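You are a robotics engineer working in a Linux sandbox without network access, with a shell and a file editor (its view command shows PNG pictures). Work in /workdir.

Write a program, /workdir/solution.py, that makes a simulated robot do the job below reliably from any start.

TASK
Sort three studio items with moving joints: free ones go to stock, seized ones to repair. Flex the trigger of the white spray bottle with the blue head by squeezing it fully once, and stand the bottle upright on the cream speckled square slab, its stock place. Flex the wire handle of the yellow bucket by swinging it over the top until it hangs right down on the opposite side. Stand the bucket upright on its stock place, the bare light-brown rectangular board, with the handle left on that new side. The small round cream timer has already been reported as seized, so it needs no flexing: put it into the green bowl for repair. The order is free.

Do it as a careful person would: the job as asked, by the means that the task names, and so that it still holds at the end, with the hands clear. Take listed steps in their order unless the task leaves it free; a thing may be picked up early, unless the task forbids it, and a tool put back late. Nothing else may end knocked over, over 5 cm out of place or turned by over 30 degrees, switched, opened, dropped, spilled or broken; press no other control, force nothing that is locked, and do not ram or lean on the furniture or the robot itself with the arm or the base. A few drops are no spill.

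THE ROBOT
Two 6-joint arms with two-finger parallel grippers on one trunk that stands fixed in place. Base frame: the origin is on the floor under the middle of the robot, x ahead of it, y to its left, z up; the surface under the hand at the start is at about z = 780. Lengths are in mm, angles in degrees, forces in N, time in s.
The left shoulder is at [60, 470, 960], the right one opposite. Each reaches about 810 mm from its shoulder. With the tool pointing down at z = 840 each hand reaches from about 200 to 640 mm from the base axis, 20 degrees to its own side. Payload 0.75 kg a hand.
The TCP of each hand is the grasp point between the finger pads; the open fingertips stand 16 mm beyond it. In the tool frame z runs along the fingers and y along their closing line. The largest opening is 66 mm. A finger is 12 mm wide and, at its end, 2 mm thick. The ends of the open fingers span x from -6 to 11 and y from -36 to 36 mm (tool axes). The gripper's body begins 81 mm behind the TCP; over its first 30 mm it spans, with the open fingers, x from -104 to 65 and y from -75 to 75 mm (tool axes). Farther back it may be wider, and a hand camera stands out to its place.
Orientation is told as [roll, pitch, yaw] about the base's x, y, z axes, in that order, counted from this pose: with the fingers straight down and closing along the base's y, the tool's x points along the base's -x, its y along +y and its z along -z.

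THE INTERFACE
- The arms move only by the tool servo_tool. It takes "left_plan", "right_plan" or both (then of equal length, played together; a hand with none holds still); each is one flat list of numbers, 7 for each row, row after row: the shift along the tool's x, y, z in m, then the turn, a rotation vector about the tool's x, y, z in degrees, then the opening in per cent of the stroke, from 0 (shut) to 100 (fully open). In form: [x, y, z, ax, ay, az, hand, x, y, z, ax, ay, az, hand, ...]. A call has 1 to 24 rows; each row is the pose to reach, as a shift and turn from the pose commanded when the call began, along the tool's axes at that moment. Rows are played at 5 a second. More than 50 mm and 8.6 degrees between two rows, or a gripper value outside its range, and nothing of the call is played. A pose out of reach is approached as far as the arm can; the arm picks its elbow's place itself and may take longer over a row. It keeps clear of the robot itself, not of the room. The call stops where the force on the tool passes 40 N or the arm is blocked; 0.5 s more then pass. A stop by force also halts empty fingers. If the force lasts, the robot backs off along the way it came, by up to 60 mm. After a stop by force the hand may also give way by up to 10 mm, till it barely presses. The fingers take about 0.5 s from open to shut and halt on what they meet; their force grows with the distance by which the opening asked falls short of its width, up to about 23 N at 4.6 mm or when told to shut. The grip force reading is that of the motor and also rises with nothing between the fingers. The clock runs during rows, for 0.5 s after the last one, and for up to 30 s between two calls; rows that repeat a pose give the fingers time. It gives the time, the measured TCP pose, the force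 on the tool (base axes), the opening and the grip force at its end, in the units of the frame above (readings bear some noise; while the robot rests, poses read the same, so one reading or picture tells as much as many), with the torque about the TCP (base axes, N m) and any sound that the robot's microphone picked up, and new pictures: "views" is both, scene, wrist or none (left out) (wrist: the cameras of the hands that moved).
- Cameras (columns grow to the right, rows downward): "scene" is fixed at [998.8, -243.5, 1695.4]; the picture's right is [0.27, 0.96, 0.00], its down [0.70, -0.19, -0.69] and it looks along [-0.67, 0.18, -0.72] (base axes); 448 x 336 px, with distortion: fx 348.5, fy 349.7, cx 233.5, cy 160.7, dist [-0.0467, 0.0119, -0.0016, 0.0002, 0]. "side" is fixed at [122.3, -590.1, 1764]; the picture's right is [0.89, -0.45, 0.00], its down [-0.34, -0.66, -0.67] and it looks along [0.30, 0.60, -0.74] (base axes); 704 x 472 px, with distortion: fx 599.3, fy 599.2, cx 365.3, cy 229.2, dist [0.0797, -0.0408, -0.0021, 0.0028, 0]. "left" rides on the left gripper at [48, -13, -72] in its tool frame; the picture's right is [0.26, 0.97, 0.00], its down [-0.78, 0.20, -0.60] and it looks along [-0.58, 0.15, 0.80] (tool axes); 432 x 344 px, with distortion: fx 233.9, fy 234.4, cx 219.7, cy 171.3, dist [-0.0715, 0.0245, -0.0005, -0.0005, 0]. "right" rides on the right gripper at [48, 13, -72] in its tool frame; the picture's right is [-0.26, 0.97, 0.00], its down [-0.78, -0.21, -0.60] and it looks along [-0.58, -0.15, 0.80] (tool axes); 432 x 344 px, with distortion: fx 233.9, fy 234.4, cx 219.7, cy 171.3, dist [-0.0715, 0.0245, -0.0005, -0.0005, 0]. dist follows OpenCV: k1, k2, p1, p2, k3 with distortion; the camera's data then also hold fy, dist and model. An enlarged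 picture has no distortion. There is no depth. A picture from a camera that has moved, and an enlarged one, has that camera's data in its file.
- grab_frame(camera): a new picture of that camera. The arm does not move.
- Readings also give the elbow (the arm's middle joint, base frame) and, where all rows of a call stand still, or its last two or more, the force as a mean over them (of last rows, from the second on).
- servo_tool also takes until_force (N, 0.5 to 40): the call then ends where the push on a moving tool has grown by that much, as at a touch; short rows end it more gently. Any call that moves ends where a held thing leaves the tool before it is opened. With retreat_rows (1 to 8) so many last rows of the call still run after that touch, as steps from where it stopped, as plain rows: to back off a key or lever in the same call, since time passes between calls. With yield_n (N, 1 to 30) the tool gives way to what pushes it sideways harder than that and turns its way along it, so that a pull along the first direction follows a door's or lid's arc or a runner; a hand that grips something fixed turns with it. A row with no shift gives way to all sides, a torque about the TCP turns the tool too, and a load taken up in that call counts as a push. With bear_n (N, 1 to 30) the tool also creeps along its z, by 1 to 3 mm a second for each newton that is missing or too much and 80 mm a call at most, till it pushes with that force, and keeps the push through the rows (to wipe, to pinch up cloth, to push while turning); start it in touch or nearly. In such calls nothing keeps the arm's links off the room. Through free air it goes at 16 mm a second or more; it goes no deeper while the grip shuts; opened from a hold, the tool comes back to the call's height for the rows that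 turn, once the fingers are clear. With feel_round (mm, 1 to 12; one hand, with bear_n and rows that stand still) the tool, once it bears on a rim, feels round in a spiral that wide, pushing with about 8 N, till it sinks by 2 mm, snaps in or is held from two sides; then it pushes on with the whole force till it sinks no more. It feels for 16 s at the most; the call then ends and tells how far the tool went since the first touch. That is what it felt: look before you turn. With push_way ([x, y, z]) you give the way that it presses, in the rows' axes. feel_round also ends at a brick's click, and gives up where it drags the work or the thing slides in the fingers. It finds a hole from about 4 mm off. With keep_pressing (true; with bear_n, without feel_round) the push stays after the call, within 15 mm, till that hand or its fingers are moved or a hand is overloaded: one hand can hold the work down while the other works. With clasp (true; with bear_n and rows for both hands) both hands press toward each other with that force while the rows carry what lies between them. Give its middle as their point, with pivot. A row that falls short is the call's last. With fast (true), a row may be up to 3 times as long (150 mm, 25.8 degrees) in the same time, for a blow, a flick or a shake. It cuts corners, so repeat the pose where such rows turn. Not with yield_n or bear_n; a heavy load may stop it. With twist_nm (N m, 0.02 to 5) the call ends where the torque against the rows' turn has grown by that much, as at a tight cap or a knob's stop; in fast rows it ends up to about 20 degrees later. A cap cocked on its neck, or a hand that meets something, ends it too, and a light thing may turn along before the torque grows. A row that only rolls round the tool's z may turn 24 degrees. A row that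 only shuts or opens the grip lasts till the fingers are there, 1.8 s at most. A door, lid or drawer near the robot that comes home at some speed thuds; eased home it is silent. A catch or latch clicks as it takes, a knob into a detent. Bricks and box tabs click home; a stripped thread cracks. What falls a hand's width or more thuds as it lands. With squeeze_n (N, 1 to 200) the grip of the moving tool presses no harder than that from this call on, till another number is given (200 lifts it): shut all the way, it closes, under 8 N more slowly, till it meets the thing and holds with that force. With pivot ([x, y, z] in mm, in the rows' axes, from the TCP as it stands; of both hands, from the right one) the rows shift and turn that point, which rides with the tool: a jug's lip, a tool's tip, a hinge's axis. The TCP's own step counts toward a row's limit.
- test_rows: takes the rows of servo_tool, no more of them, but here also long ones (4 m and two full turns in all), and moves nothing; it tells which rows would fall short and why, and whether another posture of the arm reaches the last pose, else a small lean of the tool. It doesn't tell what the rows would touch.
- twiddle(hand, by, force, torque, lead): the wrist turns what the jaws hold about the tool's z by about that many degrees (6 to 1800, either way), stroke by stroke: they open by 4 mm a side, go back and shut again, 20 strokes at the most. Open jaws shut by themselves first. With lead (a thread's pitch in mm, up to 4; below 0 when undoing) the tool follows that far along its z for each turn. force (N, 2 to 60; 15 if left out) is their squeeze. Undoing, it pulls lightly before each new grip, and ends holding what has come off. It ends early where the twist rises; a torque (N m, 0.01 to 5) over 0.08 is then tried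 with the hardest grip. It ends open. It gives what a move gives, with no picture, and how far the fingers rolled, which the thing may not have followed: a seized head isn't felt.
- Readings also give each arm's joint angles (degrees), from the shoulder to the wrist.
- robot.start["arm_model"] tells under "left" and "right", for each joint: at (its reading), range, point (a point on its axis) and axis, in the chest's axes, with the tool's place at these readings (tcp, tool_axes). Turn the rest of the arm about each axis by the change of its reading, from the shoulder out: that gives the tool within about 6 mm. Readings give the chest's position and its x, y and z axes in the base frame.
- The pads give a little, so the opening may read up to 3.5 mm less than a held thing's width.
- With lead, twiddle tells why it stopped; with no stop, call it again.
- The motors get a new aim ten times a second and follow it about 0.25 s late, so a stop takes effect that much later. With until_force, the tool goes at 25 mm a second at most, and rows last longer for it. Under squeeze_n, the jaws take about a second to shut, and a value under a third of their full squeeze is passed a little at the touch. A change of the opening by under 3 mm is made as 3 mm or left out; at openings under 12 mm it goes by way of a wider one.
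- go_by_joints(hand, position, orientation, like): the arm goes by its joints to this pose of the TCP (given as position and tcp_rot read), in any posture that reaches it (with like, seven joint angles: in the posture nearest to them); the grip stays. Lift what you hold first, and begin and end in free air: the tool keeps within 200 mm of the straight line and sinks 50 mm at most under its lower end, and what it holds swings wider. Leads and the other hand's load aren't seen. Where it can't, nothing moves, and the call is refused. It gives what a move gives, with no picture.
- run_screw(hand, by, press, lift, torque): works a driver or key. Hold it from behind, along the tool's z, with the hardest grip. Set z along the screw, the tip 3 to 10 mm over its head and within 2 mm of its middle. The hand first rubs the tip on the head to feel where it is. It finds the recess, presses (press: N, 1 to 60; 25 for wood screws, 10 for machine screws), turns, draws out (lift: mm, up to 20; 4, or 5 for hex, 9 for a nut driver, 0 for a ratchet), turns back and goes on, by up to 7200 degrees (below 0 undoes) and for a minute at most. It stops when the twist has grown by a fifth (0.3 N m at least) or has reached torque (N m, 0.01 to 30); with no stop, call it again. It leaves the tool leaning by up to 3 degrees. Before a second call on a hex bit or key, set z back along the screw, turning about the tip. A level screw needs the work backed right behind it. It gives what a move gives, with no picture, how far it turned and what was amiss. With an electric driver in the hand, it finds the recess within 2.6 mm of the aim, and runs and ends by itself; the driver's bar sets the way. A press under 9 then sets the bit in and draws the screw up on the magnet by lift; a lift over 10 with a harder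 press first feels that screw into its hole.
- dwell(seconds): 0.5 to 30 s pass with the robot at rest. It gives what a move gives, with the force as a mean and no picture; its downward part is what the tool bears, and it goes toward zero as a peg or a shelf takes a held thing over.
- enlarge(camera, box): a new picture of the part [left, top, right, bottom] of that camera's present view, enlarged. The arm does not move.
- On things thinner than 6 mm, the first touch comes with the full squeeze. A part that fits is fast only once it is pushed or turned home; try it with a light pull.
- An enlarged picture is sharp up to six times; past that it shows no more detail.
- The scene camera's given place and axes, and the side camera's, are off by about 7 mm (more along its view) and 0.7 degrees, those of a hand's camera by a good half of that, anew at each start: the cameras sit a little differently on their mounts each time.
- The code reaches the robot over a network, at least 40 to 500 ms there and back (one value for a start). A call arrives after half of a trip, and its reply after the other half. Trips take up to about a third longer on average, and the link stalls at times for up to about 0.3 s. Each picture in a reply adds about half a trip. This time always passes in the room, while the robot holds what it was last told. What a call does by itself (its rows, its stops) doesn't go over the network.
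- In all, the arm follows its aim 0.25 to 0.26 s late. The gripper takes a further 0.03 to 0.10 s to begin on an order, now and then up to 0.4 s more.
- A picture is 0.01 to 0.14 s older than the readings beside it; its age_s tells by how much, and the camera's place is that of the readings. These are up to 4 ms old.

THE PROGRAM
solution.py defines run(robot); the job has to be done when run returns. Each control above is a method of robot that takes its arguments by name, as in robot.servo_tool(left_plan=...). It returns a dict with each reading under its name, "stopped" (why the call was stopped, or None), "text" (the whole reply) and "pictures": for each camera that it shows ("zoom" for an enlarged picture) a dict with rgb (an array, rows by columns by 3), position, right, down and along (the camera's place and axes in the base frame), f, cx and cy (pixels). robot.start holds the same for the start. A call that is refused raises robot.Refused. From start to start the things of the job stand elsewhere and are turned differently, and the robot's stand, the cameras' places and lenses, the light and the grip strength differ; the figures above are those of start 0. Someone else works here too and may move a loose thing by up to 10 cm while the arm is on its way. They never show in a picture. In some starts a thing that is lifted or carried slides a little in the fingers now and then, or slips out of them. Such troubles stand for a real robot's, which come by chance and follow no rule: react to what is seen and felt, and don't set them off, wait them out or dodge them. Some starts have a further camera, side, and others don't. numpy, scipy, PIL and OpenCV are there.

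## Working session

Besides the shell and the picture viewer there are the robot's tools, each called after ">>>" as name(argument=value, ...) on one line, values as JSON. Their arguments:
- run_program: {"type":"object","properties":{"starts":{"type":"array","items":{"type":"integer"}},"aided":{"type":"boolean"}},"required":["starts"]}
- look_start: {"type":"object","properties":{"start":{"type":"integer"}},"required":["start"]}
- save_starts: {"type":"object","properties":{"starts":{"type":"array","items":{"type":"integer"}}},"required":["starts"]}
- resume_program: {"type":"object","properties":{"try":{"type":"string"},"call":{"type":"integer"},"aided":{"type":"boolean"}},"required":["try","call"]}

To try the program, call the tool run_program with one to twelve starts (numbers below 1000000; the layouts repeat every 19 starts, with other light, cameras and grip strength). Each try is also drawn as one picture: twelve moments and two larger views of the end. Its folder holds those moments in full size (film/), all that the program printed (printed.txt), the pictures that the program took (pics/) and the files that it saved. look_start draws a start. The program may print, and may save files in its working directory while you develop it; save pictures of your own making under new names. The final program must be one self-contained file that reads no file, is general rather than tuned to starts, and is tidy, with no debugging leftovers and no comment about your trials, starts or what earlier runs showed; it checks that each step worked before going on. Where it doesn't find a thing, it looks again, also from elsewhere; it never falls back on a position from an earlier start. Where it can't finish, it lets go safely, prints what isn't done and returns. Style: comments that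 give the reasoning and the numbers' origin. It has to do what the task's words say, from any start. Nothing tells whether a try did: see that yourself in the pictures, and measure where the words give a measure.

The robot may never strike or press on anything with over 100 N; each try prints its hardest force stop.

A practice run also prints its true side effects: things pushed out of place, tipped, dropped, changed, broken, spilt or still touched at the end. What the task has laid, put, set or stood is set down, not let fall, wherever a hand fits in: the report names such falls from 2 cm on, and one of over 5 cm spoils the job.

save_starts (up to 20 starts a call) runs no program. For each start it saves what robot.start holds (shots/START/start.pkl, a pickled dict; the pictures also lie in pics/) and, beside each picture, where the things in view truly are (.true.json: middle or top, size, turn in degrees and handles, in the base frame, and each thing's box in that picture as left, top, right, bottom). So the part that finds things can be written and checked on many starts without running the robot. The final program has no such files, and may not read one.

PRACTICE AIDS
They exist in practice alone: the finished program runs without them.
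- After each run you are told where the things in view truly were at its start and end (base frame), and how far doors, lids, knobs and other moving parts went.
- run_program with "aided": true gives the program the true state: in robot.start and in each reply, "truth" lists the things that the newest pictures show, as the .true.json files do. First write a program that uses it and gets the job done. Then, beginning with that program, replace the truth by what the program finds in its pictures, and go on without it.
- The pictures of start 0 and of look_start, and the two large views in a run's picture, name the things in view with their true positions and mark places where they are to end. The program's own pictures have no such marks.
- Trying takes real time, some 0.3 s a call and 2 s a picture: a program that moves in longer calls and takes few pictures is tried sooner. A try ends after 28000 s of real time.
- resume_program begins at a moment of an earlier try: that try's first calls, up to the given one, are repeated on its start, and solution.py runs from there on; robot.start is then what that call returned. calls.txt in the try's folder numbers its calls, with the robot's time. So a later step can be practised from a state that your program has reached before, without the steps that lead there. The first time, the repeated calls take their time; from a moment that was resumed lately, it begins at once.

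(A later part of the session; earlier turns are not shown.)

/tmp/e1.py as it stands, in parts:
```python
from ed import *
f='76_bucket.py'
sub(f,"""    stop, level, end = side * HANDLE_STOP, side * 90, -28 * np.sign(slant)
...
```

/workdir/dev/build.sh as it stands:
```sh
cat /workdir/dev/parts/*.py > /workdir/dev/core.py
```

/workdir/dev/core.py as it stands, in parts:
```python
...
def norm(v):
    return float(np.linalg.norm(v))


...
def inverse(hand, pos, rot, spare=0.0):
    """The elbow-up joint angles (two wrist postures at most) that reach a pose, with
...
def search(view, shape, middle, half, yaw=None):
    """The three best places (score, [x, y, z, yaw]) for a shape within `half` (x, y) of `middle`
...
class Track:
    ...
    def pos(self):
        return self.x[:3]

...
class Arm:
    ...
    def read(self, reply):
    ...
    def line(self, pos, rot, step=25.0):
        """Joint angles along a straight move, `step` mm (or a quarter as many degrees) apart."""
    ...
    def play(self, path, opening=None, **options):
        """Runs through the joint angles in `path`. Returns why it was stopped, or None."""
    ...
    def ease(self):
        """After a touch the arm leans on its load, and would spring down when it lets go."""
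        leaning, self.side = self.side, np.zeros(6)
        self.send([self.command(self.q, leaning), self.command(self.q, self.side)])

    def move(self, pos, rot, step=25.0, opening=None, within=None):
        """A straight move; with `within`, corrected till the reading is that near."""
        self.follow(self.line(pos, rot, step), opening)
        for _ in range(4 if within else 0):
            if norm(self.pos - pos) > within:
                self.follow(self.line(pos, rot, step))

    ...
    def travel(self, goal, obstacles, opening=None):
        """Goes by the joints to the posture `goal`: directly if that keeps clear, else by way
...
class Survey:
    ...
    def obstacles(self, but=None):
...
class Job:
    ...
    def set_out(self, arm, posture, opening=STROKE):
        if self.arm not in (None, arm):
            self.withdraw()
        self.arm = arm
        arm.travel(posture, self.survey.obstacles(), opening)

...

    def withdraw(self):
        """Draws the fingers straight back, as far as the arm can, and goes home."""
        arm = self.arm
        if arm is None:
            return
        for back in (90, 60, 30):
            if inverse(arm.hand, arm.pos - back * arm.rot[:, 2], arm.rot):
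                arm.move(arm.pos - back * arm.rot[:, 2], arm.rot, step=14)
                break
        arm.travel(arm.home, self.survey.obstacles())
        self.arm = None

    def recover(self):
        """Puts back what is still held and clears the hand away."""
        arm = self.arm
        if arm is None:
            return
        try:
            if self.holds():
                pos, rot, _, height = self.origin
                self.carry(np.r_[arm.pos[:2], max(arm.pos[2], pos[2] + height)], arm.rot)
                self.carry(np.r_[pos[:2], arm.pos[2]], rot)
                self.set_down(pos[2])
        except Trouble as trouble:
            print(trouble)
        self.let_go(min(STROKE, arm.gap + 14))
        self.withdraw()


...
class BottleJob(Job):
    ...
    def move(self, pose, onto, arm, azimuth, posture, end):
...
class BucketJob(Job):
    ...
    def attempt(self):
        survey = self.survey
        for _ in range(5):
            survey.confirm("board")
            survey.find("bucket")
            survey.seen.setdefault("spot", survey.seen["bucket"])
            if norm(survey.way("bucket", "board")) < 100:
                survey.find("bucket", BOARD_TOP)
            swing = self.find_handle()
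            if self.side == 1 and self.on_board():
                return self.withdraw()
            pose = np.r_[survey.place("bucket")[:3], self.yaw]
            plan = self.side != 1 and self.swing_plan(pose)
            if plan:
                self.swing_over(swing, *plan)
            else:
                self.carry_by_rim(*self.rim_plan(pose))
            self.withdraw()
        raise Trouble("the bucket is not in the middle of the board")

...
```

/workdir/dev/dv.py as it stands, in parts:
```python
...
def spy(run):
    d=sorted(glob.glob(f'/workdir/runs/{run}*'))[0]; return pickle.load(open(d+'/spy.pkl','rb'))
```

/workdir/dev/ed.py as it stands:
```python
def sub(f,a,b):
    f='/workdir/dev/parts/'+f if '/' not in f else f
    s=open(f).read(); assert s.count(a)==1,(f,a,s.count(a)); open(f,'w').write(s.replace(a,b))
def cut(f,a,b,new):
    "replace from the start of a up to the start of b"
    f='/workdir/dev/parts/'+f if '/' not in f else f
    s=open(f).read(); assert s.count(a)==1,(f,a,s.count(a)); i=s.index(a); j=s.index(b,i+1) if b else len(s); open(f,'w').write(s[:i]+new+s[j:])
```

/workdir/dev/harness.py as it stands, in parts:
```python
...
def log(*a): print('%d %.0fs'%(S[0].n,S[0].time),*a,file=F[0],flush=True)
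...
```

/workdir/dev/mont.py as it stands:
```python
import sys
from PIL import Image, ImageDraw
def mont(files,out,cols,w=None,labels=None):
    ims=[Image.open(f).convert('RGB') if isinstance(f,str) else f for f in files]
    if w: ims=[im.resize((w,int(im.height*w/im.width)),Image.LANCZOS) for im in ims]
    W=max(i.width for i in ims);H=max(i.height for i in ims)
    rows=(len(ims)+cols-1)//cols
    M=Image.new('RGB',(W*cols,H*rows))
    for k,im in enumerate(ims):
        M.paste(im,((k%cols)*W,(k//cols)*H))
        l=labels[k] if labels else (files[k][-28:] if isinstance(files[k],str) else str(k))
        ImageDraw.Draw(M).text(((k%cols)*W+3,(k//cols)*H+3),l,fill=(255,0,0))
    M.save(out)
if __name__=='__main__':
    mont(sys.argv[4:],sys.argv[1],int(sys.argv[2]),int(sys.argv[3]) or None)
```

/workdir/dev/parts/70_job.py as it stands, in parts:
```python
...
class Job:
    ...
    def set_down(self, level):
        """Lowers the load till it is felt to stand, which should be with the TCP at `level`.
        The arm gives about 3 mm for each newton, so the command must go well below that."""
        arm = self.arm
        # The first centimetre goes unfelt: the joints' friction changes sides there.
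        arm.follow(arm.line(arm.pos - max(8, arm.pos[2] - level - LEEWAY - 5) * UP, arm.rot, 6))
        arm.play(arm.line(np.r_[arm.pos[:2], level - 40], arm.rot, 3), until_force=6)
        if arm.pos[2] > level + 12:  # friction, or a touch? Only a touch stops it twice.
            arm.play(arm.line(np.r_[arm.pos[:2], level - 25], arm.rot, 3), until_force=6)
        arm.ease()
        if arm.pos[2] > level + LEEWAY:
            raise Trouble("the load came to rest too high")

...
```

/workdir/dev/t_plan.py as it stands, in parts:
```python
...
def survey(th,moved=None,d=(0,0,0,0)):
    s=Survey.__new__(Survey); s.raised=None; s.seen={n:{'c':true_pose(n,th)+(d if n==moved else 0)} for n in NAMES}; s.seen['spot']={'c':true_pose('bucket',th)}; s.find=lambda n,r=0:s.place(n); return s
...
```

```bash
cd /workdir/dev; sed -i -E "s/sub\('([0-9]+_[a-z]+)'/sub('\1.py'/" e1.py; cat >> e1.py <<'E'
sub('70_job.py','''        if self.arm not in (None, arm):
            self.withdraw()
''','''        if self.arm is not arm:
            self.go_home()
''')
cut('70_job.py','    def withdraw(self):','    def recover','''    def withdraw(self):
        """Draws the fingers straight back, as far as the arm can, and goes home."""
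        arm = self.arm
        for back in (90, 60, 30):
            if inverse(arm.hand, arm.pos - back * arm.rot[:, 2], arm.rot):
                arm.move(arm.pos - back * arm.rot[:, 2], arm.rot, step=14)
                break
        self.go_home()

    def go_home(self):
        if self.arm is not None:
            self.arm.travel(self.arm.home, self.survey.obstacles())
        self.arm = None

''')
sub('76_bucket.py','return self.withdraw()','return self.go_home()')
E
PYTHONPATH=. python3 e1.py; sh build.sh; grep -n "pick_out\|withdraw\|go_home" core.py;  grep -v "follow\|TRUE handle" ../runs/058_start353/log.txt | cut -c1-200 | sed -n '/done: spray/,$p' | head -120
```

```text
979:            self.go_home()
987:    def pick_out(self, name, shape, pose, kind=Track):
1053:    def withdraw(self):
1060:        self.go_home()
1062:    def go_home(self):
1081:        self.withdraw()
1129:        track = self.pick_out("timer", TIMER, timer)
1139:        self.withdraw()
1287:            self.withdraw()
1293:        track = self.pick_out("bottle", BOTTLE, pose)
1332:        track = self.pick_out("bottle", BOTTLE, pose)
1502:                return self.go_home()
1509:            self.withdraw()
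1550:                track = self.pick_out("bucket", BUCKET, np.r_[place, yaw])
1608:        track = self.pick_out("bucket", bucket_with_handle(sign * swing), start, HandleTrack)
1665:        track = self.pick_out("bucket", BUCKET, start)
183 239s PRINT done: spray bottle flexed and on the slab
185 239s confirm board True
187 239s   sight scene bucket 0.96 [ 426.5 -186.7  780.    11.2] err [-3.5  3.3]
189 239s   sight side bucket 0.89 [ 439.2 -188.7  779.5    1.1] err [9.2 1.3]
190 260s travel right p [ 170.  -149.1 1085.5] q [ 99.   5.  99. -54. 105.  17.] gap 66.0 grip 0.0 F [-1.8  1.5  6. ]
191 260s   track bucket True [ 429.1 -195.9  777.4    0.1   -1.5    0.8    0.6] sup 0.75
191 260s match_handle -1 0.0 [0.94, 0.0, -93.0]
191 260s plan ('right', (array([ 432.9, -187.7,  779.8,    0. ]), 1, -15, 35, 'board', -40))
192 262s travel right p [ 170.  -148.  1083.8] q [ 99.   5.  99. -54. 105.  17.] gap 66.0 grip 0.0 F [  1.6 -13.7  -5. ]
193 262s   track bucket+h True [ 431.4 -193.9  781.5   -0.4   -1.4    0.1    0.9] sup 0.79
195 265s   track bucket+h True [ 430.7 -191.7  781.     0.1   -1.7    0.     0.8] sup 0.62
197 267s   track bucket+h True [ 431.5 -191.2  780.7    0.4   -1.6   -0.1    0.8] sup 0.61
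199 269s   track bucket+h True [ 431.8 -191.3  780.5    0.6   -1.6    0.     0.8] sup 0.62
199 269s close_in bucket err [0.8 0.4 0.5]
201 269s confirm bucket True
205 275s   track bucket+h True [ 432.1 -190.8  780.2    0.7   -1.6    0.1    0.8] sup 0.62
214 288s fingers right (30.0,) {} p [ 319.8 -180.7 1100.6] q [ 76.  -0. 105. -66.  85.  10.] gap 30.0 grip 0.4 F [-1.7  2.5 -7.2]
239 311s confirm board True
241 316s fingers right (0,) {} p [ 423.2 -186.6 1169.8] q [ 18.  24.  52.  57. 108. -40.] gap 18.0 grip 26.1 F [-2.2 -0.8  0.7]
244 320s picked ('handle', 18.0, np.float64(32.24400223468933)) p [ 423.9 -186.9 1202.1] q [ 18.  28.  39.  60. 113. -32.] gap 18.0 grip 26.2 F [-23.7  -7.7 -18.8]
245 320s   TRUE bucket [ 429. -190.  945.  -89.    0.]
249 330s   TRUE bucket [ 355.   68.  947. -130.    1.]
254 330s   sight scene board 0.57 [348.7  74.  780.5  -0.4] err [-1.3  4. ]
256 330s   TRUE bucket [ 355.   70.  947. -130.    2.]
258 330s   sight side board 0.41 [359.2 -75.3 781.   -1. ] err [   9.2 -145.3]
258 330s confirm board True
260 330s hanging [ 8.4  2.9  0.   1.3 -0.   0. ]
262 340s STOP stopped in row 2 (right hand): the force on the tool changed by as much as was asked; the commanded pose now l
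263 341s set_down level 1176.7 p [ 346.6   74.6 1190. ] q [56. 25. 45. 21. 60. 20.] gap 18.0 grip 25.5 F [-10.7 -14.9 -17.3]
264 341s   TRUE bucket [ 353.   69.  933. -130.    1.]
265 344s fingers right (30.0,) {} p [ 347.4   75.3 1191.6] q [56. 25. 45. 21. 60. 19.] gap 30.0 grip 0.1 F [ 7.1 11.1  6.2]
266 344s   TRUE bucket [ 356.   74.  919. -130.    0.]
289 379s travel right p [ 300.3 -472.3 1156.5] q [ -1. -19.  91.   1. 109.  -0.] gap 30.0 grip 0.0 F [7.8 1.4 3.1]
295 379s   sight scene board 0.60 [348.8  73.6 780.7  -0.3] err [-1.2  3.6]
299 379s   sight side board 0.46 [359.3 -65.  781.   -1. ] err [   9.3 -135. ]
299 379s confirm board True
301 379s   sight scene bucket 0.77 [350.2  75.5 781.    7.4] err [-5.8  1.5]
303 379s   sight side bucket 0.85 [363.   80.  780.5  -1.3] err [7. 6.]
305 379s   sight scene bucket 0.84 [354.5  77.5 787.2   5.7] err [-1.5  3.5]
307 379s   sight side bucket 0.90 [366.6  75.6 787.    2.6] err [10.6  1.6]
309 379s match_handle 1 -39.25228012314996 [0.42, 11.75, 93.0]
311 379s match_handle 1 -39.25228012314996 [0.38, -42.25, 93.0]
313 399s travel right p [ 496.6 -144.6 1084.3] q [ 17.  29.  66.  66.  82. 159.] gap 66.0 grip 0.0 F [-16.9  -7.7  -4. ]
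314 399s   track bucket True [361.7  74.2 784.4 -39.1  -0.3  -1.9  -0.2] sup 0.67
314 399s match_handle 1 -39.25228012314996 [0.31, 8.75, 93.0]
317 409s travel right p [ 300.9 -472.5 1159.8] q [ -1. -19.  90.   0. 110.  -0.] gap 66.0 grip 0.0 F [10.8  0.7  7.3]
318 413s travel left p [ 184.   276.9 1089.7] q [ 58. -63. 146.  -1.  38. 101.] gap 65.7 grip 0.1 F [ 1.3 -5.5  8.3]
319 413s   track bucket True [350.7  69.  790.3 -39.1  -2.2   3.2   0. ] sup 0.79
319 413s match_handle -1 -39.25228012314996 [0.88, -42.25, -93.0]
319 413s plan ('left', (array([360.6,  76.6, 787.1, 137.7]), -1, -15, 35, 'board', 60))
321 421s travel left p [ 139.9  223.4 1090. ] q [115. -31. 133. -62.  84.   2.] gap 65.7 grip 0.0 F [ 7.2  5.3 -5.4]
322 421s   track bucket+h True [346.1  59.9 793.9 138.3  -1.5   2.8   0.2] sup 0.85
324 424s   track bucket+h True [342.1  59.5 790.1 138.6  -1.8   2.7   0.2] sup 0.53
326 426s   track bucket+h True [342.8  59.6 789.8 138.4  -2.    2.6   0.2] sup 0.56
328 428s   track bucket+h True [342.8  59.5 789.9 138.4  -2.1   2.6   0.2] sup 0.57
328 428s close_in bucket err [0.8 0.1 0.6]
330 428s confirm bucket True
332 432s   track bucket+h True [343.6  60.1 789.8 138.5  -2.1   2.6   0.4] sup 0.57
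336 438s   TRUE bucket [ 360.   71.  919. -129.    0.]
340 443s   TRUE bucket [ 359.   74.  919. -132.    0.]
341 445s fingers left (30.0,) {} p [ 254.4  138.5 1113. ] q [ 84. -18. 122. -73.  57.  -6.] gap 29.7 grip 0.3 F [-1.4 -1.6 -6.6]
370 469s   sight scene board 0.40 [348.8 178.2 780.9   0.4] err [ -1.2 108.2]
374 469s   sight side board 0.42 [359.2 -78.5 781.   -1. ] err [   9.2 -148.5]
374 469s confirm board True
376 479s fingers left (0,) {} p [ 352.7   68.4 1170.1] q [  37.   10.   71.   48.   76. -116.] gap 17.4 grip 25.4 F [ 9.6 -6.6  0.3]
379 483s picked ('handle', 18.0, np.float64(24.876523994749505)) p [ 352.    68.1 1194.7] q [  37.   11.   64.   47.   80. -111.] gap 17.4 grip 25.6 F [-16.2  11.2 -17.4]
380 483s   TRUE bucket [ 356.   74.  944. -132.    0.]
384 492s   TRUE bucket [355.  63. 937. -72.   2.]
385 492s confirm board True
387 492s hanging [  7.8 -12.3   0.   -2.2  -0.7   0. ]
390 498s   TRUE bucket [351.  68. 936. -72.   0.]
391 498s confirm board True
393 498s hanging [ 2.6 -2.6  0.  -0.1 -0.6  0. ]
395 504s STOP stopped in row 6 (left hand): the force on the tool changed by as much as was asked; the commanded pose now li
396 506s set_down level 1170.4 p [ 350.5   59.7 1177.8] q [ 61.  -2.  86. -24.  45. -20.] gap 17.1 grip 25.9 F [ 0.   3.  -8.7]
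397 506s   TRUE bucket [350.  68. 920. -72.   0.]
398 508s fingers left (30.0,) {} p [ 349.7   59.6 1178.1] q [ 61.  -2.  86. -24.  46. -20.] gap 30.3 grip 0.1 F [ 1.7  0.9 -5.1]
422 542s travel left p [ 298.1  470.  1154.6] q [ -0. -20.  92.   1. 109.  -1.] gap 30.3 grip 0.1 F [11.  -0.8 10.4]
428 542s   sight scene board 0.40 [348.7 177.6 781.    0.2] err [ -1.3 107.6]
432 542s   sight side board 0.59 [360.8  71.8 780.6  -0.3] err [10.8  1.8]
432 542s confirm board True
434 542s   sight scene bucket 0.79 [344.5  70.6 781.   -2.8] err [-5.5  1.6]
436 542s   sight side bucket 0.85 [358.1  75.  780.6  -2.4] err [8.1 6. ]
438 542s   sight scene bucket 0.85 [349.   72.3 787.1  -7.1] err [-1.   3.3]
440 542s   sight side bucket 0.89 [361.7  70.4 787.   -0.4] err [11.7  1.4]
442 542s match_handle 1 378.53846417590444 [0.61, 378.54, 93.0]
444 542s match_handle 1 378.53846417590444 [0.94, 378.54, 93.0]
444 542s PRINT done: bucket handle swung over and bucket on the board
```

```bash
cd /workdir/dev; sed -n '/^239 /,/^289 /p' ../runs/058_start353/log.txt | cut -c1-170; grep -n "^26[0-9]\b" ../runs/058_start353/calls.txt | cut -c1-200;  cat ../runs/058_start353/printed.txt | tail; python3 mont.py m.png 4 400 ../runs/058_start353/v2{68,70,72,74}.jpg
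```

```text
239 311s confirm board True
241 316s fingers right (0,) {} p [ 423.2 -186.6 1169.8] q [ 18.  24.  52.  57. 108. -40.] gap 18.0 grip 26.1 F [-2.2 -0.8  0.7]
242 316s   TRUE handle [2.6]
244 320s picked ('handle', 18.0, np.float64(32.24400223468933)) p [ 423.9 -186.9 1202.1] q [ 18.  28.  39.  60. 113. -32.] gap 18.0 grip 26.2 F [-23.7  -7.7 -18.8]
245 320s   TRUE bucket [ 429. -190.  945.  -89.    0.]
249 330s   TRUE bucket [ 355.   68.  947. -130.    1.]
254 330s   sight scene board 0.57 [348.7  74.  780.5  -0.4] err [-1.3  4. ]
256 330s   TRUE bucket [ 355.   70.  947. -130.    2.]
258 330s   sight side board 0.41 [359.2 -75.3 781.   -1. ] err [   9.2 -145.3]
258 330s confirm board True
260 330s hanging [ 8.4  2.9  0.   1.3 -0.   0. ]
262 340s STOP stopped in row 2 (right hand): the force on the tool changed by as much as was asked; the commanded pose now l
263 341s set_down level 1176.7 p [ 346.6   74.6 1190. ] q [56. 25. 45. 21. 60. 20.] gap 18.0 grip 25.5 F [-10.7 -14.9 -17.3]
264 341s   TRUE bucket [ 353.   69.  933. -130.    1.]
265 344s fingers right (30.0,) {} p [ 347.4   75.3 1191.6] q [56. 25. 45. 21. 60. 19.] gap 30.0 grip 0.1 F [ 7.1 11.1  6.2]
266 344s   TRUE bucket [ 356.   74.  919. -130.    0.]
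266 344s   TRUE handle [93.]
267 344s   follow 0: roller 0.27+0.21 d [16.8  0.8] sw -4.5 rim 0.63 d [-2.7  3.   3.4] -> [342.4  70.6 788.8 -37.7   0.7   0.2   2.3]
269 347s   follow 7: roller 0.36+0.41 d [ 0.8 11.4] sw 5.1 rim 0.62 d [-0.1 -1.1  1.3] -> [342.3  69.5 790.1 -37.7   0.7   0.    2.3]
271 350s   follow 14: roller 0.48+0.47 d [5.5 7.5] sw 10.4 rim 0.64 d [ 0.6 -1.5  1.2] -> [342.9  68.  791.3 -37.6   0.6  -0.3   2.4]
273 352s   follow 22: roller 0.45+0.45 d [ 0.8 10.8] sw 17.7 rim 0.63 d [ 1.3 -1.2  0.2] -> [344.2  66.8 791.5 -37.7   0.4  -0.5   2.4]
275 355s   follow 29: roller 0.39+0.39 d [4.1 7.5] sw 27.6 rim 0.67 d [ 1.7 -2.1  0. ] -> [345.9  64.6 791.5 -37.7   0.2  -0.8   2.1]
277 357s   follow 36: roller 0.37+0.38 d [5.  5.4] sw 34.7 rim 0.71 d [ 1.4 -2.  -0.5] -> [347.3  62.7 791.  -37.8  -0.   -0.9   1.8]
279 360s   follow 43: roller 0.36+0.38 d [0.2 8.8] sw 42.5 rim 0.75 d [ 1.5 -2.4 -0.8] -> [348.8  60.3 790.2 -37.8  -0.5  -1.    1.6]
281 362s   follow 51: roller 0.40+0.37 d [7.  4.9] sw 47.4 rim 0.76 d [ 2.4  0.1 -1.7] -> [351.2  60.3 788.5 -37.9  -0.6  -1.4   1.5]
283 365s   follow 58: roller 0.44+0.33 d [1.1 2.1] sw 54.7 rim 0.71 d [ 2.5  1.5 -1.5] -> [353.7  61.8 786.9 -37.8  -0.6  -1.9   1.5]
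285 367s   follow 65: roller 0.46+0.42 d [4.8 4.3] sw 62.8 rim 0.61 d [-0.3  1.1  0.3] -> [353.4  63.  787.2 -37.8  -0.2  -2.1   1.5]
289 379s travel right p [ 300.3 -472.3 1156.5] q [ -1. -19.  91.   1. 109.  -0.] gap 30.0 grip 0.0 F [7.8 1.4 3.1]
260:260 336.6 s enlarge
261:261 338.6 s servo_tool
262:262 339.9 s servo_tool
263:263 341.3 s servo_tool
264:264 341.6 s grab_frame
265:265 343.8 s servo_tool
266:266 344.2 s grab_frame
267:267 344.7 s grab_frame
268:268 347.1 s servo_tool
269:269 347.5 s grab_frame
done: timer into the bowl
done: spray bottle flexed and on the slab
done: bucket handle swung over and bucket on the boardTraceback (most recent call last):
  File "/workdir/dev/mont.py", line 15, in <module>
    mont(sys.argv[4:],sys.argv[1],int(sys.argv[2]),int(sys.argv[3]) or None)
    ~~~~^^^^^^^^^^^^^^^^^^^^^^^^^^^^^^^^^^^^^^^^^^^^^^^^^^^^^^^^^^^^^^^^^^^^
  File "/workdir/dev/mont.py", line 4, in mont
    ims=[Image.open(f).convert('RGB') if isinstance(f,str) else f for f in files]
         ~~~~~~~~~~^^^
    fp = builtins.open(filename, "rb")
FileNotFoundError: [Errno 2] No such file or directory: '../runs/058_start353/v268.jpg'
```

View /workdir/dev/m.png

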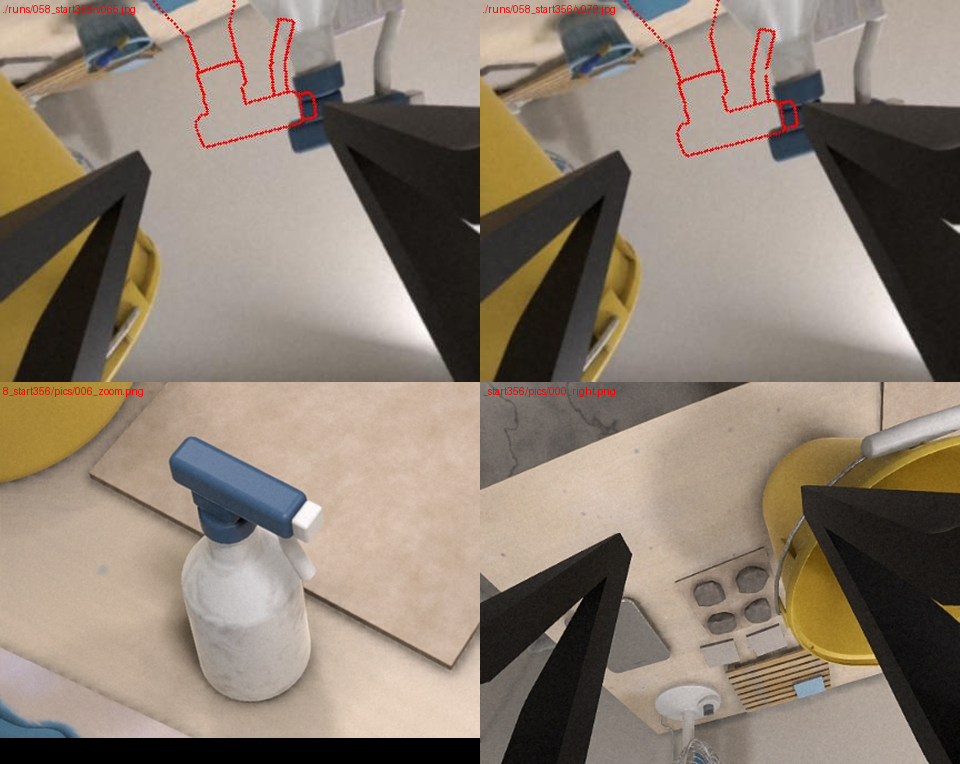

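```bash
cd /workdir/dev; cat > t_sd.py <<'E'
import glob,re,numpy as np
rows=[]
for d in sorted(glob.glob('../runs/0[45]*')):
    try: L=open(d+'/log.txt').read().split('\n')
    except: continue
    z={}; what=None
    for i,l in enumerate(L):
        m=re.search(r"picked \('(\w+)'",l)
        if m: what={'handle':'bucket','rim':'bucket'}.get(m[1],m[1]); part=m[1]
        m=re.search(r'TRUE (timer|bottle|bucket) \[(.*?)\]',l)
        if m: z[m[1]]=float(m[2].split()[2])
        m=re.search(r'^(\d+) .*set_down level ([\d.]+) p \[(.*?)\] q \[(.*?)\].* F \[(.*?)\]',l)
        if m and what:
            zz=z.get(what); 
            for k in L[i+1:i+4]:
                if 'fingers' in k: break
                n=re.search(r'TRUE %s \[(.*?)\]'%what,k)
                if n: zz=float(n[1].split()[2])
            stops=[re.search(r'row (\d+)',k)[1] for k in L[max(0,i-3):i] if 'STOP' in k]
            rows.append((part,d[8:],round(float(m[3].split()[2])-float(m[2]),1),zz,stops,m[4].split()[2],m[5].split()[2]))
for p in ('timer','bottle','handle','rim'):
    r=[x for x in rows if x[0]==p and x[3]]
    if not r: continue
    med=np.median([x[3] for x in r]); print(p,len(r),'med z',med,'above level pct',np.percentile([x[2] for x in r],[0,10,50,90,100]))
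    print('  first stop rows',sorted(int(x[4][0]) if x[4] else 99 for x in r))
    for x in r:
        if x[3]>med+2 or len(x[4])!=1: print('   ',x)
E
python3 t_sd.py
```

```text
timer 42 med z 804.0 above level pct [-1.5  -0.5   0.75  4.44 23.3 ]
  first stop rows [11, 16, 16, 16, 17, 17, 17, 17, 17, 17, 17, 18, 18, 18, 18, 18, 18, 18, 18, 18, 18, 18, 18, 18, 18, 18, 18, 18, 18, 18, 18, 18, 18, 18, 18, 18, 18, 19, 19, 19, 19, 20]
    ('timer', '057_start343', 23.3, 804.0, ['11', '3'], '122.', '-3.4')
bottle 45 med z 892.0 above level pct [-12.2   -6.28   0.     5.16   6.9 ]
  first stop rows [3, 3, 4, 6, 7, 7, 7, 7, 7, 7, 7, 7, 7, 8, 8, 8, 8, 8, 8, 8, 8, 8, 8, 8, 8, 8, 8, 8, 9, 9, 9, 9, 9, 9, 9, 9, 9, 9, 9, 10, 11, 11, 12, 12, 12]
    ('bottle', '057_start340', 5.9, 896.0, ['4'], '131.', '-10.2')
    ('bottle', '057_start341', 1.7, 896.0, ['3'], '57.', '-9.7')
handle 41 med z 922.0 above level pct [-8.8 -4.8  5.5 13.3 23.4]
  first stop rows [2, 5, 6, 6, 6, 7, 9, 9, 10, 10, 10, 10, 11, 11, 11, 11, 11, 11, 11, 12, 12, 12, 12, 12, 12, 13, 13, 13, 14, 14, 14, 14, 14, 15, 15, 16, 17, 18, 18, 18, 21]
    ('handle', '043_start305', 4.4, 930.0, ['6'], '85.', '-1.8')
    ('handle', '043_start307', 12.8, 923.0, ['11', '2'], '50.', '12.5')
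    ('handle', '043_start316', -4.8, 927.0, ['16'], '74.', '1.5')
    ('handle', '056_start335', -6.5, 927.0, ['17'], '76.', '-3.9')
    ('handle', '056_start336', 13.4, 924.0, ['9', '2'], '53.', '4.1')
    ('handle', '057_start337', 23.1, 920.0, ['5', '2'], '67.', '-7.9')
    ('handle', '057_start343', 6.3, 932.0, ['6'], '81.', '-6.4')
    ('handle', '058_start345', 13.8, 923.0, ['10', '2'], '59.', '-11.2')
    ('handle', '058_start353', 13.3, 933.0, ['2'], '45.', '-17.3')
    ('handle', '058_start356', 23.4, 920.0, ['7', '3'], '76.', '-13.7')
rim 2 med z 920.5 above level pct [-0.7  -0.55  0.05  0.65  0.8 ]
  first stop rows [11, 14]
```

```bash
cd /workdir/dev; cat > e2.py <<'E'
from ed import *
cut('70_job.py','''        arm.play(arm.line(np.r_[arm.pos[:2], level - 40]''','''        arm.ease()''','''        height = np.inf
        for _ in range(3):  # friction, or the edge of a leaning foot, stops it only once
            arm.play(arm.line(np.r_[arm.pos[:2], level - 40], arm.rot, 3), until_force=6)
            if height - arm.pos[2] < 3:
                break
            height = arm.pos[2]
''')
E
PYTHONPATH=. python3 e2.py; sh build.sh; grep -v "follow\|TRUE handle" ../runs/058_start352/log.txt | cut -c1-170 | sed -n '/done: timer/,/done: spray/p' | head -120; grep -h STOP ../runs/058_start352/log.txt | head -2; grep -n "force on the tool changed" -r ../runs/058_start352/*.txt | head -3
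```

```text
54 55s PRINT done: timer into the bowl
56 55s confirm slab True
58 55s   sight scene bottle 0.77 [523.9  35.4 780.8  89.5] err [  3.9 -14.6]
61 69s travel left p [388.8 100.6 929.8] q [ 70.  30. 112.  78. -72. -45.] gap 66.0 grip 0.1 F [ 1.  -3.9  5.4]
62 69s   track bottle True [516.5  34.5 780.2  87.9  -3.7   0.    1.7] sup 0.72
64 72s   track bottle True [516.3  36.2 781.6  88.3  -3.9  -0.2   1.5] sup 0.78
66 73s   track bottle True [516.3  37.1 781.7  88.5  -4.   -0.7   1.6] sup 0.69
68 74s   track bottle True [516.5  37.3 781.5  88.6  -4.   -0.6   1.6] sup 0.72
70 76s   track bottle True [516.2  37.5 781.1  88.7  -4.   -0.6   1.6] sup 0.70
70 76s close_in bottle err [-0.7 -0.3  0.9]
76 85s fingers left (0,) {'squeeze': 15} p [509.1  53.  942.8] q [ 59.  42.  85.  75. -61. -55.] gap 51.6 grip 13.7 F [ 0.1 -2.2  4.5]
77 85s   TRUE bottle [519.  68. 882. -91.   0.]
77 85s   TRUE trigger [22.]
78 87s fingers left (0,) {} p [509.2  53.  942.6] q [ 59.  42.  85.  75. -61. -55.] gap 51.1 grip 28.9 F [-1.1 -2.2  3.9]
80 89s fingers left (66.0,) {} p [509.9  53.8 942.6] q [ 59.  42.  85.  75. -61. -55.] gap 66.0 grip 0.0 F [ 0.4 -1.9  4.9]
81 89s   TRUE bottle [520.  62. 882. -91.   0.]
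81 89s   TRUE trigger [0.1]
84 92s   track bottle True [515.7  37.3 780.8  87.7  -4.   -0.3   1.6] sup 0.56
87 95s   track bottle True [516.   35.7 780.9  87.3  -4.   -0.5   1.8] sup 0.65
91 110s travel left p [ 298.2  469.7 1160.3] q [ -0. -20.  91.   1. 109.  -1.] gap 66.0 grip 0.1 F [ 9.9 -0.5  7.4]
93 110s confirm slab True
95 110s   sight scene bottle 0.77 [523.3  34.1 780.8  87.8] err [  3.7 -13.9]
98 125s travel left p [399.   38.1 945.4] q [ 72.  37.  94.  83. -72. -49.] gap 43.9 grip 0.0 F [ 1.7 -3.3  4.7]
99 125s   track bottle True [517.4  33.1 780.7  86.8  -3.6   0.4   1.1] sup 0.81
101 127s   track bottle True [516.2  34.5 781.1  86.6  -4.    0.    1.5] sup 0.76
103 129s   track bottle True [515.8  35.4 780.4  86.9  -4.1   0.2   1.7] sup 0.62
103 129s close_in bottle err [-0.2  0.2  1.7]
105 133s fingers left (0,) {} p [512.7  35.  927.8] q [ 59.  46.  81.  74. -60. -55.] gap 28.7 grip 29.5 F [-5.6  4.9  4. ]
108 136s picked ('bottle', 30.0, np.float64(25.244350812736457)) p [512.7  34.5 952. ] q [ 59.  43.  81.  75. -59. -58.] gap 28.7 grip 29.9 F [  3.   -6.9 -12.8]
109 136s   TRUE bottle [521.  59. 906. -92.   0.]
110 136s   grip [-0.3  2.   1. ] [ 0.   0.5 -0. ]
112 139s   TRUE bottle [522. 134. 907. -91.   0.]
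112 139s   grip [-0.5  2.7  0.4] [0.  0.8 0.3]
114 142s   TRUE bottle [525. 211. 908. -91.   0.]
114 142s   grip [-0.3  2.   1. ] [0.  0.4 0.2]
116 145s   TRUE bottle [527. 280. 910. -91.   1.]
116 145s   grip [-0.2  1.9  1.1] [-0.   0.4  0. ]
118 145s confirm slab True
120 150s STOP stopped in row 8 (left hand): the force on the tool changed by as much as was asked; the commanded pose now li
121 151s set_down level 936.0 p [521.5 257.1 934.5] q [ 38.  24. 125.  41. -60. -24.] gap 28.7 grip 30.3 F [ 3.1 -3.8 -7.2]
122 151s   TRUE bottle [528. 282. 892. -92.   1.]
123 153s fingers left (44.0,) {} p [521.5 258.8 935.2] q [ 38.  24. 125.  42. -60. -24.] gap 43.8 grip 0.4 F [ 2.8 -3.5 -5.6]
124 153s   TRUE slab [533. 272. 785.  93.   0.]
124 153s   TRUE bottle [526. 293. 894. -92.   3.]
127 167s travel left p [ 299.5  475.  1160.6] q [ -1. -20.  91.   0. 108.  -2.] gap 43.7 grip 0.1 F [ 7.2 -1.3  4.7]
128 167s   TRUE bottle [522. 301. 892. -83.   0.]
133 167s   sight scene slab 0.51 [535.1 258.4 780.4   1.8] err [  1.1 -13.6]
133 167s confirm slab True
136 167s   sight scene bottle 0.74 [536.1 271.7 780.5  96.8] err [ 12.5 -16.4]
139 167s   sight scene bottle 0.74 [529.9 275.2 790.2  97. ] err [  6.4 -12.9]
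139 167s PRINT done: spray bottle flexed and on the slab
45 43s STOP stopped in row 19 (left hand): the force on the tool changed by as much as was asked; the commanded pose now l
120 150s STOP stopped in row 8 (left hand): the force on the tool changed by as much as was asked; the commanded pose now li
../runs/058_start352/log.txt:23:45 43s STOP stopped in row 19 (left hand): the force on the tool changed by as much as was asked; the commanded pose now l
../runs/058_start352/log.txt:68:120 150s STOP stopped in row 8 (left hand): the force on the tool changed by as much as was asked; the commanded pose now li
../runs/058_start352/log.txt:136:220 248s STOP stopped in row 13 (right hand): the force on the tool changed by as much as was asked; the commanded pose now 
```

```bash
cd /workdir/dev; cat > t_x.py <<'E'
from dv import *
st,P=spy('058_start352'); ims=[]
for n,name,kw,pics,th in P:
    if 105<=n<=129:
        t=th['water sprayer']; print(n,list(pics),t['centre'],t['yaw'],t.get('tilt'),th['kiln shelf']['centre'],th['kiln shelf']['yaw'])
        if n in(106,116,124,122,118,129): ims.append(Image.fromarray(np.asarray(list(pics.values())[0]['rgb'],np.uint8)))
mont(ims,'m.png',3,480)
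E
python3 t_x.py; sed -n 118,130p ../runs/058_start352/calls.txt
```

```text
106 ['left'] [521.0, 61.0, 882.0] -92.0 0 [527.0, 269.0, 785.0] 94.0
109 ['scene'] [521.0, 59.0, 906.0] -92.0 0 [527.0, 269.0, 785.0] 94.0
110 ['left'] [521.0, 59.0, 906.0] -92.0 0 [527.0, 269.0, 785.0] 94.0
112 ['left'] [522.0, 134.0, 907.0] -91.0 0 [527.0, 269.0, 785.0] 94.0
114 ['left'] [525.0, 211.0, 908.0] -91.0 0 [527.0, 269.0, 785.0] 94.0
116 ['left'] [527.0, 280.0, 910.0] -91.0 1 [527.0, 269.0, 785.0] 94.0
117 ['scene'] [527.0, 281.0, 910.0] -91.0 1 [527.0, 269.0, 785.0] 94.0
118 ['zoom'] [527.0, 281.0, 910.0] -91.0 1 [527.0, 269.0, 785.0] 94.0
122 ['scene'] [528.0, 282.0, 892.0] -92.0 1 [527.0, 269.0, 785.0] 94.0
124 ['left'] [526.0, 293.0, 894.0] -92.0 3 [533.0, 272.0, 785.0] 93.0
128 ['scene'] [522.0, 301.0, 892.0] -83.0 0 [534.0, 272.0, 785.0] 93.0
129 ['zoom'] [522.0, 301.0, 892.0] -83.0 0 [534.0, 272.0, 785.0] 93.0
118 146.1 s enlarge
119 147.7 s servo_tool
120 150.0 s servo_tool
121 151.0 s servo_tool
122 151.2 s grab_frame
123 153.1 s servo_tool
124 153.2 s grab_frame
125 155.8 s servo_tool
126 161.2 s servo_tool
127 167.0 s servo_tool
128 167.1 s grab_frame
129 167.3 s enlarge
130 167.6 s grab_frame
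```

View /workdir/dev/m.png

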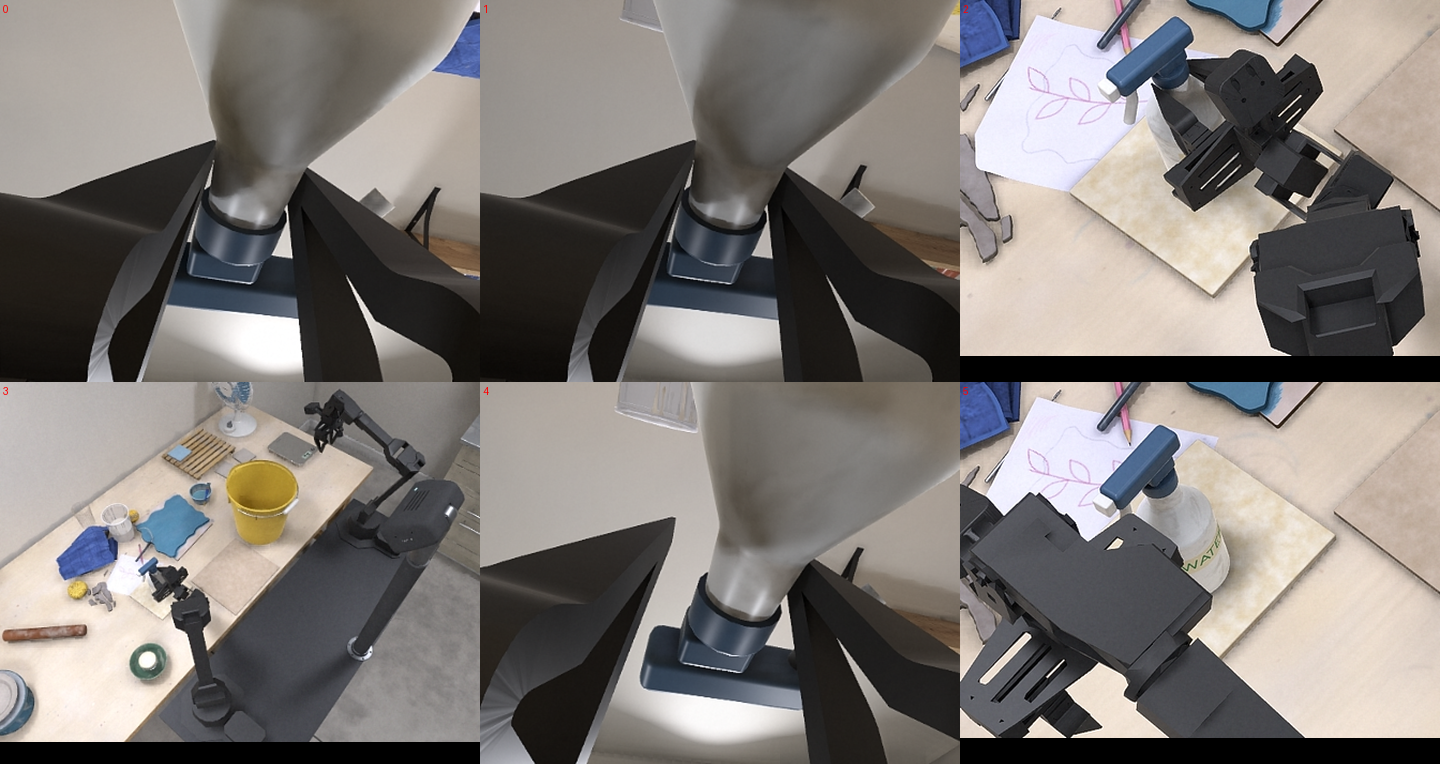

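```bash
cd /workdir/runs; ls -d 0[3-5]* | wc -l; grep -H "PRINT" 0[3-5]*/log.txt | grep -v "done:" | sed -E 's/\/log.txt:[0-9]+ [0-9]+s PRINT//' | cut -c1-130 | uniq -c | tail -70
```

```text
83
      1 035_start305 spray bottle flexed and on the slab: the trigger did not go to its stop; looking again
      1 035_start307 timer into the bowl: the timer is no longer where it was; looking again
      1 035_start307 bucket handle swung over and bucket on the board: the right arm was stopped: stopped in row 3 (right hand): the force
      1 035_start313 timer into the bowl: the timer is no longer where it was; looking again
      1 035_start314 spray bottle flexed and on the slab: the load came to rest too high; looking again
      1 035_start314 the load came to rest too high
      5 035_start314 spray bottle flexed and on the slab: the bottle is not to be seen; looking again
      1 035_start316 spray bottle flexed and on the slab: the load came to rest too high; looking again
      1 035_start316 the load came to rest too high
      5 035_start316 spray bottle flexed and on the slab: the bottle is not to be seen; looking again
      1 035_start318 spray bottle flexed and on the slab: the bottle clings to the fingers; looking again
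      2 035_start318 bucket handle swung over and bucket on the board: the load came to rest too high; looking again
      1 035_start318 bucket handle swung over and bucket on the board: the hand does not settle at the bucket; looking again
      3 035_start318 bucket handle swung over and bucket on the board: the load came to rest too high; looking again
      1 035_start320 timer into the bowl: the bowl is no longer where it was; looking again
      1 035_start321 timer into the bowl: the left arm was stopped: stopped in row 13 (left hand): the held thing left the tool; the comma
      1 043_start316 bucket handle swung over and bucket on the board: the fingers missed the rim; looking again
      1 043_start318 timer into the bowl: the timer is no longer where it was; looking again
      1 043_start318 bucket handle swung over and bucket on the board: the right arm was stopped: stopped in row 6 (right hand): the held 
      1 047_start323 timer into the bowl: the timer is not seen in the bowl; looking again
      2 047_start324 bucket handle swung over and bucket on the board: the fingers missed the handle; looking again
      1 047_start328 bucket handle swung over and bucket on the board: the fingers missed the handle; looking again
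      5 047_start328 bucket handle swung over and bucket on the board: the bucket is no longer where it was; looking again
      5 047_start329 timer into the bowl: the timer is no longer where it was; looking again
      1 047_start329 spray bottle flexed and on the slab: the bottle clings to the fingers; looking again
      5 047_start329 spray bottle flexed and on the slab: the bottle is no longer where it was; looking again
      1 056_start334 bucket handle swung over and bucket on the board: the right arm was stopped: stopped in row 6 (right hand): the held 
      1 057_start343 timer into the bowl: the left arm was stopped: stopped in row 12 (left hand): the held thing left the tool; the comma
      1 057_start344 timer into the bowl: the left arm was stopped: stopped in row 7 (left hand): the held thing left the tool; the comman
      1 058_start346 timer into the bowl: the timer is no longer where it was; looking again
      1 058_start348 bucket handle swung over and bucket on the board: the bucket is no longer where it was; looking again
      1 058_start349 bucket handle swung over and bucket on the board: the right arm was stopped: stopped in row 4 (right hand): the force
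      8 058_start356 spray bottle flexed and on the slab: the bottle is no longer where it was; looking again
```

```bash
cd /workdir/dev; cat > t_g.py <<'E'
import glob,re,numpy as np
n=0;none=0
for d in sorted(glob.glob('../runs/0[3-5]*')):
    try: L=open(d+'/log.txt').read().split('\n')
    except: continue
    for l in L:
        if '  grip None' in l: print(d,l); none+=1
        m=re.search(r'  grip \[(.*?)\] \[(.*?)\]',l)
        if m:
            n+=1; a=np.array(m[1].split(),float); b=np.array(m[2].split(),float)
            if np.linalg.norm(a)>5 or np.linalg.norm(b)>3: print(d,l)
print(n,none)
E
python3 t_g.py; ls ../runs | sed -n '/^036/,/^056/p' | tr '\n' ' '; grep -v "track\|sight" ../runs/035_start316/log.txt | sed -n '/picked (.bottle/,+14p' | cut -c1-170;  grep -v "track\|sight" ../runs/035_start314/log.txt | sed -n '/picked (.bottle/,+14p' | cut -c1-170; cat exp.py; cat stub.py
```

```text
../runs/056_start332 129 139s   grip [-0.1 -0.5  8.6] [-0.   2.1 -6.1]
../runs/056_start332 131 141s   grip [-0.2 -0.4  8.6] [-0.  2. -6.]
../runs/056_start332 133 144s   grip [ 0.4 -5.4  8.9] [ 0.   3.7 -4.3]
../runs/056_start332 135 147s   grip [ 0.2 -4.6  8.3] [-0.   4.1 -4.4]
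../runs/056_start332 137 149s   grip [ 0.1 -4.3  8.1] [ 0.   4.2 -4.3]
../runs/056_start334 133 188s   grip [ 0.  -1.4  9.8] [ 0.   3.2 -6.1]
../runs/056_start334 135 192s   grip [ 0.1 -1.4  9.8] [-0.  3. -6.]
../runs/056_start334 137 196s   grip [-0.  -1.2  9.7] [-0.   3.1 -6.1]
../runs/056_start334 139 199s   grip [-0.1 -1.1  9.6] [ 0.   3.3 -5.9]
../runs/056_start334 141 203s   grip [ 0.  -1.4  9.8] [-0.   3.2 -5.9]
../runs/056_start334 143 206s   grip [-0.  -1.2  9.7] [-0.   3.4 -5.9]
../runs/057_start341 143 172s   grip [ 0.4  2.  -0.6] [0.  2.7 2.2]
../runs/057_start341 145 174s   grip [ 0.4  2.2 -0.8] [-0.   2.8  1.8]
../runs/057_start341 150 182s   grip [1.5 4.9 0. ] [-0.  -6.2 -2.3]
../runs/057_start341 155 190s   grip [1.6 4.8 0.2] [-0.  -6.1 -2.2]
../runs/057_start341 160 198s   grip [1.6 4.7 0.4] [ 0.  -5.9 -2.2]
../runs/057_start343 189 227s   grip [0.  0.7 6.9] [ 0.   2.  -0.2]
../runs/057_start343 191 229s   grip [-0.   0.7  6.9] [-0.   2.  -0.2]
../runs/057_start343 193 232s   grip [0.  0.7 6.9] [-0.   1.9 -0.1]
../runs/057_start343 195 235s   grip [-0.   1.   6.8] [ 0.   2.1 -0.1]
../runs/057_start343 197 238s   grip [-0.1  1.1  6.6] [-0.   2.2 -0.1]
../runs/058_start353 147 196s   grip [ 0.1 -1.5 17.7] [ 0.   0.6 -0.7]
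../runs/058_start353 149 199s   grip [ 0.1 -1.5 17.7] [-0.   0.8 -0.7]
../runs/058_start353 151 203s   grip [ 0.  -1.4 17.6] [ 0.   0.8 -0.4]
../runs/058_start353 153 206s   grip [-0.  -1.2 17.5] [ 0.   0.8 -0.3]
../runs/058_start353 155 210s   grip [ 0.  -1.2 17.5] [ 0.   0.8 -0.4]
../runs/058_start353 157 213s   grip [ 0.  -1.2 17.5] [ 0.   0.8 -0.4]
191 0
036_start314 037_start314 038_start314 039_start314 040_start316 041_start307 042_start318 043_start305 043_start307 043_start314 043_start316 043_start318 043_start320 044_start314 045_start314 046_start307 047_start323 047_start324 047_start325 047_start326 047_start327 047_start328 047_start329 047_start330 048_start318 048_start326 048_start328 048_start329 049_start329 050_start329 051_start209 051_start318 051_start328 051_start329 052_start324 052_start325 052_start327 052_start330 056_start328 136 197s picked ('bottle', 30.0, 32.0) p [517.1  18.2 959.3] q [ 59.  43.  80.  72. -55. -58.] gap 30.9 grip 22.9 F [ 11.4 -22.1  -6.6]
137 197s   TRUE bottle [ 510.   40.  885. -101.   14.]
140 204s   TRUE bottle [467. 313. 893. -74.  23.]
141 204s confirm slab True
143 209s STOP stopped in row 4 (left hand): the force on the tool changed by as much as was asked; the commanded pose now li
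144 211s STOP stopped in row 5 (left hand): the force on the tool changed by as much as was asked; the commanded pose now li
144 211s PRINT spray bottle flexed and on the slab: the load came to rest too high; looking again
149 222s STOP stopped in row 4 (left hand): the force on the tool changed by as much as was asked; the commanded pose now li
150 224s STOP stopped in row 4 (left hand): the force on the tool changed by as much as was asked; the commanded pose now li
150 224s PRINT the load came to rest too high
151 226s fingers left (43.4,) {} p [519.9  19.1 952.2] q [ 58.  44.  80.  71. -56. -57.] gap 43.5 grip 0.0 F [ 2.6 -1.8 -0.7]
152 226s   TRUE bottle [572.  60. 811. -84.  90.]
156 242s travel left p [ 296.6  470.2 1160. ] q [ -0. -20.  91.   0. 109.  -0.] gap 43.5 grip 0.1 F [ 3.8 -0.1  0.5]
158 242s confirm slab True
167 255s travel left p [ 206.5  326.8 1159.8] q [ 44. -19.  91.  -0. 119.  -0.] gap 43.5 grip 0.0 F [-4.8  5.8 -9.3]
137 164s picked ('bottle', 30.0, 32.0) p [514.9  33.4 959.4] q [ 60.  43.  78.  78. -61. -61.] gap 30.6 grip 19.4 F [ 11.7 -20.4 -11.6]
138 164s   TRUE bottle [506.  58. 886. -90.  11.]
144 173s   TRUE bottle [511. 275. 895. -87.  13.]
145 173s confirm slab True
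147 176s STOP stopped in row 3 (left hand): the force on the tool changed by as much as was asked; the commanded pose now li
148 177s STOP stopped in row 3 (left hand): the force on the tool changed by as much as was asked; the commanded pose now li
148 177s PRINT spray bottle flexed and on the slab: the load came to rest too high; looking again
152 185s STOP stopped in row 4 (left hand): the force on the tool changed by as much as was asked; the commanded pose now li
153 186s STOP stopped in row 3 (left hand): the force on the tool changed by as much as was asked; the commanded pose now li
153 186s PRINT the load came to rest too high
154 188s fingers left (44.1,) {} p [515.2  34.  951.3] q [ 60.  44.  78.  78. -62. -61.] gap 44.0 grip 0.0 F [  7.1 -13.6  -4.4]
155 188s   TRUE bottle [501.  53. 885. -87.  11.]
159 203s travel left p [ 298.3  473.3 1158.1] q [ -1. -20.  92.   0. 108.  -1.] gap 44.1 grip 0.1 F [ 4.7 -0.2  3.6]
160 203s   TRUE bottle [502.  56. 885. -94.   9.]
161 203s confirm slab True
188 241s picked ('bottle', 30.0, 32.0) p [505.8  32.  964.9] q [ 60.  39.  82.  81. -55. -64.] gap 28.6 grip 20.0 F [  0.4  -0.6 -12.1]
189 241s   TRUE bottle [512.  56. 912. -95.   4.]
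191 245s   TRUE bottle [521. 277. 914. -95.   5.]
192 245s confirm slab True
194 250s STOP stopped in row 12 (left hand): the force on the tool changed by as much as was asked; the commanded pose now l
194 250s set_down level 942.9 p [518.4 252.9 942.7] q [ 38.  21. 125.  42. -54. -25.] gap 28.6 grip 20.1 F [ 0.3 -0.5 -3.4]
195 250s   TRUE bottle [524. 276. 894. -95.   5.]
196 252s fingers left (44.0,) {} p [518.3 252.2 942.5] q [ 38.  21. 125.  42. -54. -25.] gap 43.6 grip 0.0 F [-0.3 -0.6 -2.3]
197 252s   TRUE slab [527. 272. 785.  93.   0.]
197 252s   TRUE bottle [695. 322. 810. -77.  98.]
200 266s travel left p [ 297.2  470.8 1160.7] q [ -0. -20.  91.   0. 109.  -0.] gap 43.6 grip 0.2 F [-3.5 -1.3 -9.4]
202 266s confirm slab True
211 275s travel left p [ 206.   325.5 1159. ] q [ 45. -19.  92.  -0. 118.  -0.] gap 43.6 grip 0.0 F [ -5.2   6.1 -10.5]
224 285s travel left p [ 301.2  469.1 1157.4] q [  0. -19.  91.   0. 109.  -0.] gap 43.6 grip 0.1 F [-10.8  -1.4  -9.2]
225 288s travel right p [ 206.2 -323.  1159.6] q [ 46. -19.  91.  -0. 119.   0.] gap 66.0 grip 0.0 F [6.2 5.  5.7]
"helpers for experiments from a resumed moment"
import sys; sys.path.insert(0,'/workdir/dev')
import harness,core
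from harness import *
def setup(robot,run):
    S[0]=r=Spy(robot); F[0]=open('log.txt','w')
    now=robot.start; first,pics=spy(run); r.start=first
    arms={h:Arm(r,h) for h in('left','right')}; sv=Survey(r,arms)
    o=r.dwell(seconds=0.5)
    for a in arms.values(): a.read(o); a.opening=a.gap
    r.grab_frame(camera='scene')
    return r,arms,sv
def done(): pickle.dump((S[0].start,S[0].pics),open('spy.pkl','wb'))
import sys; sys.path.insert(0,'/workdir/dev')
from harness import run
```

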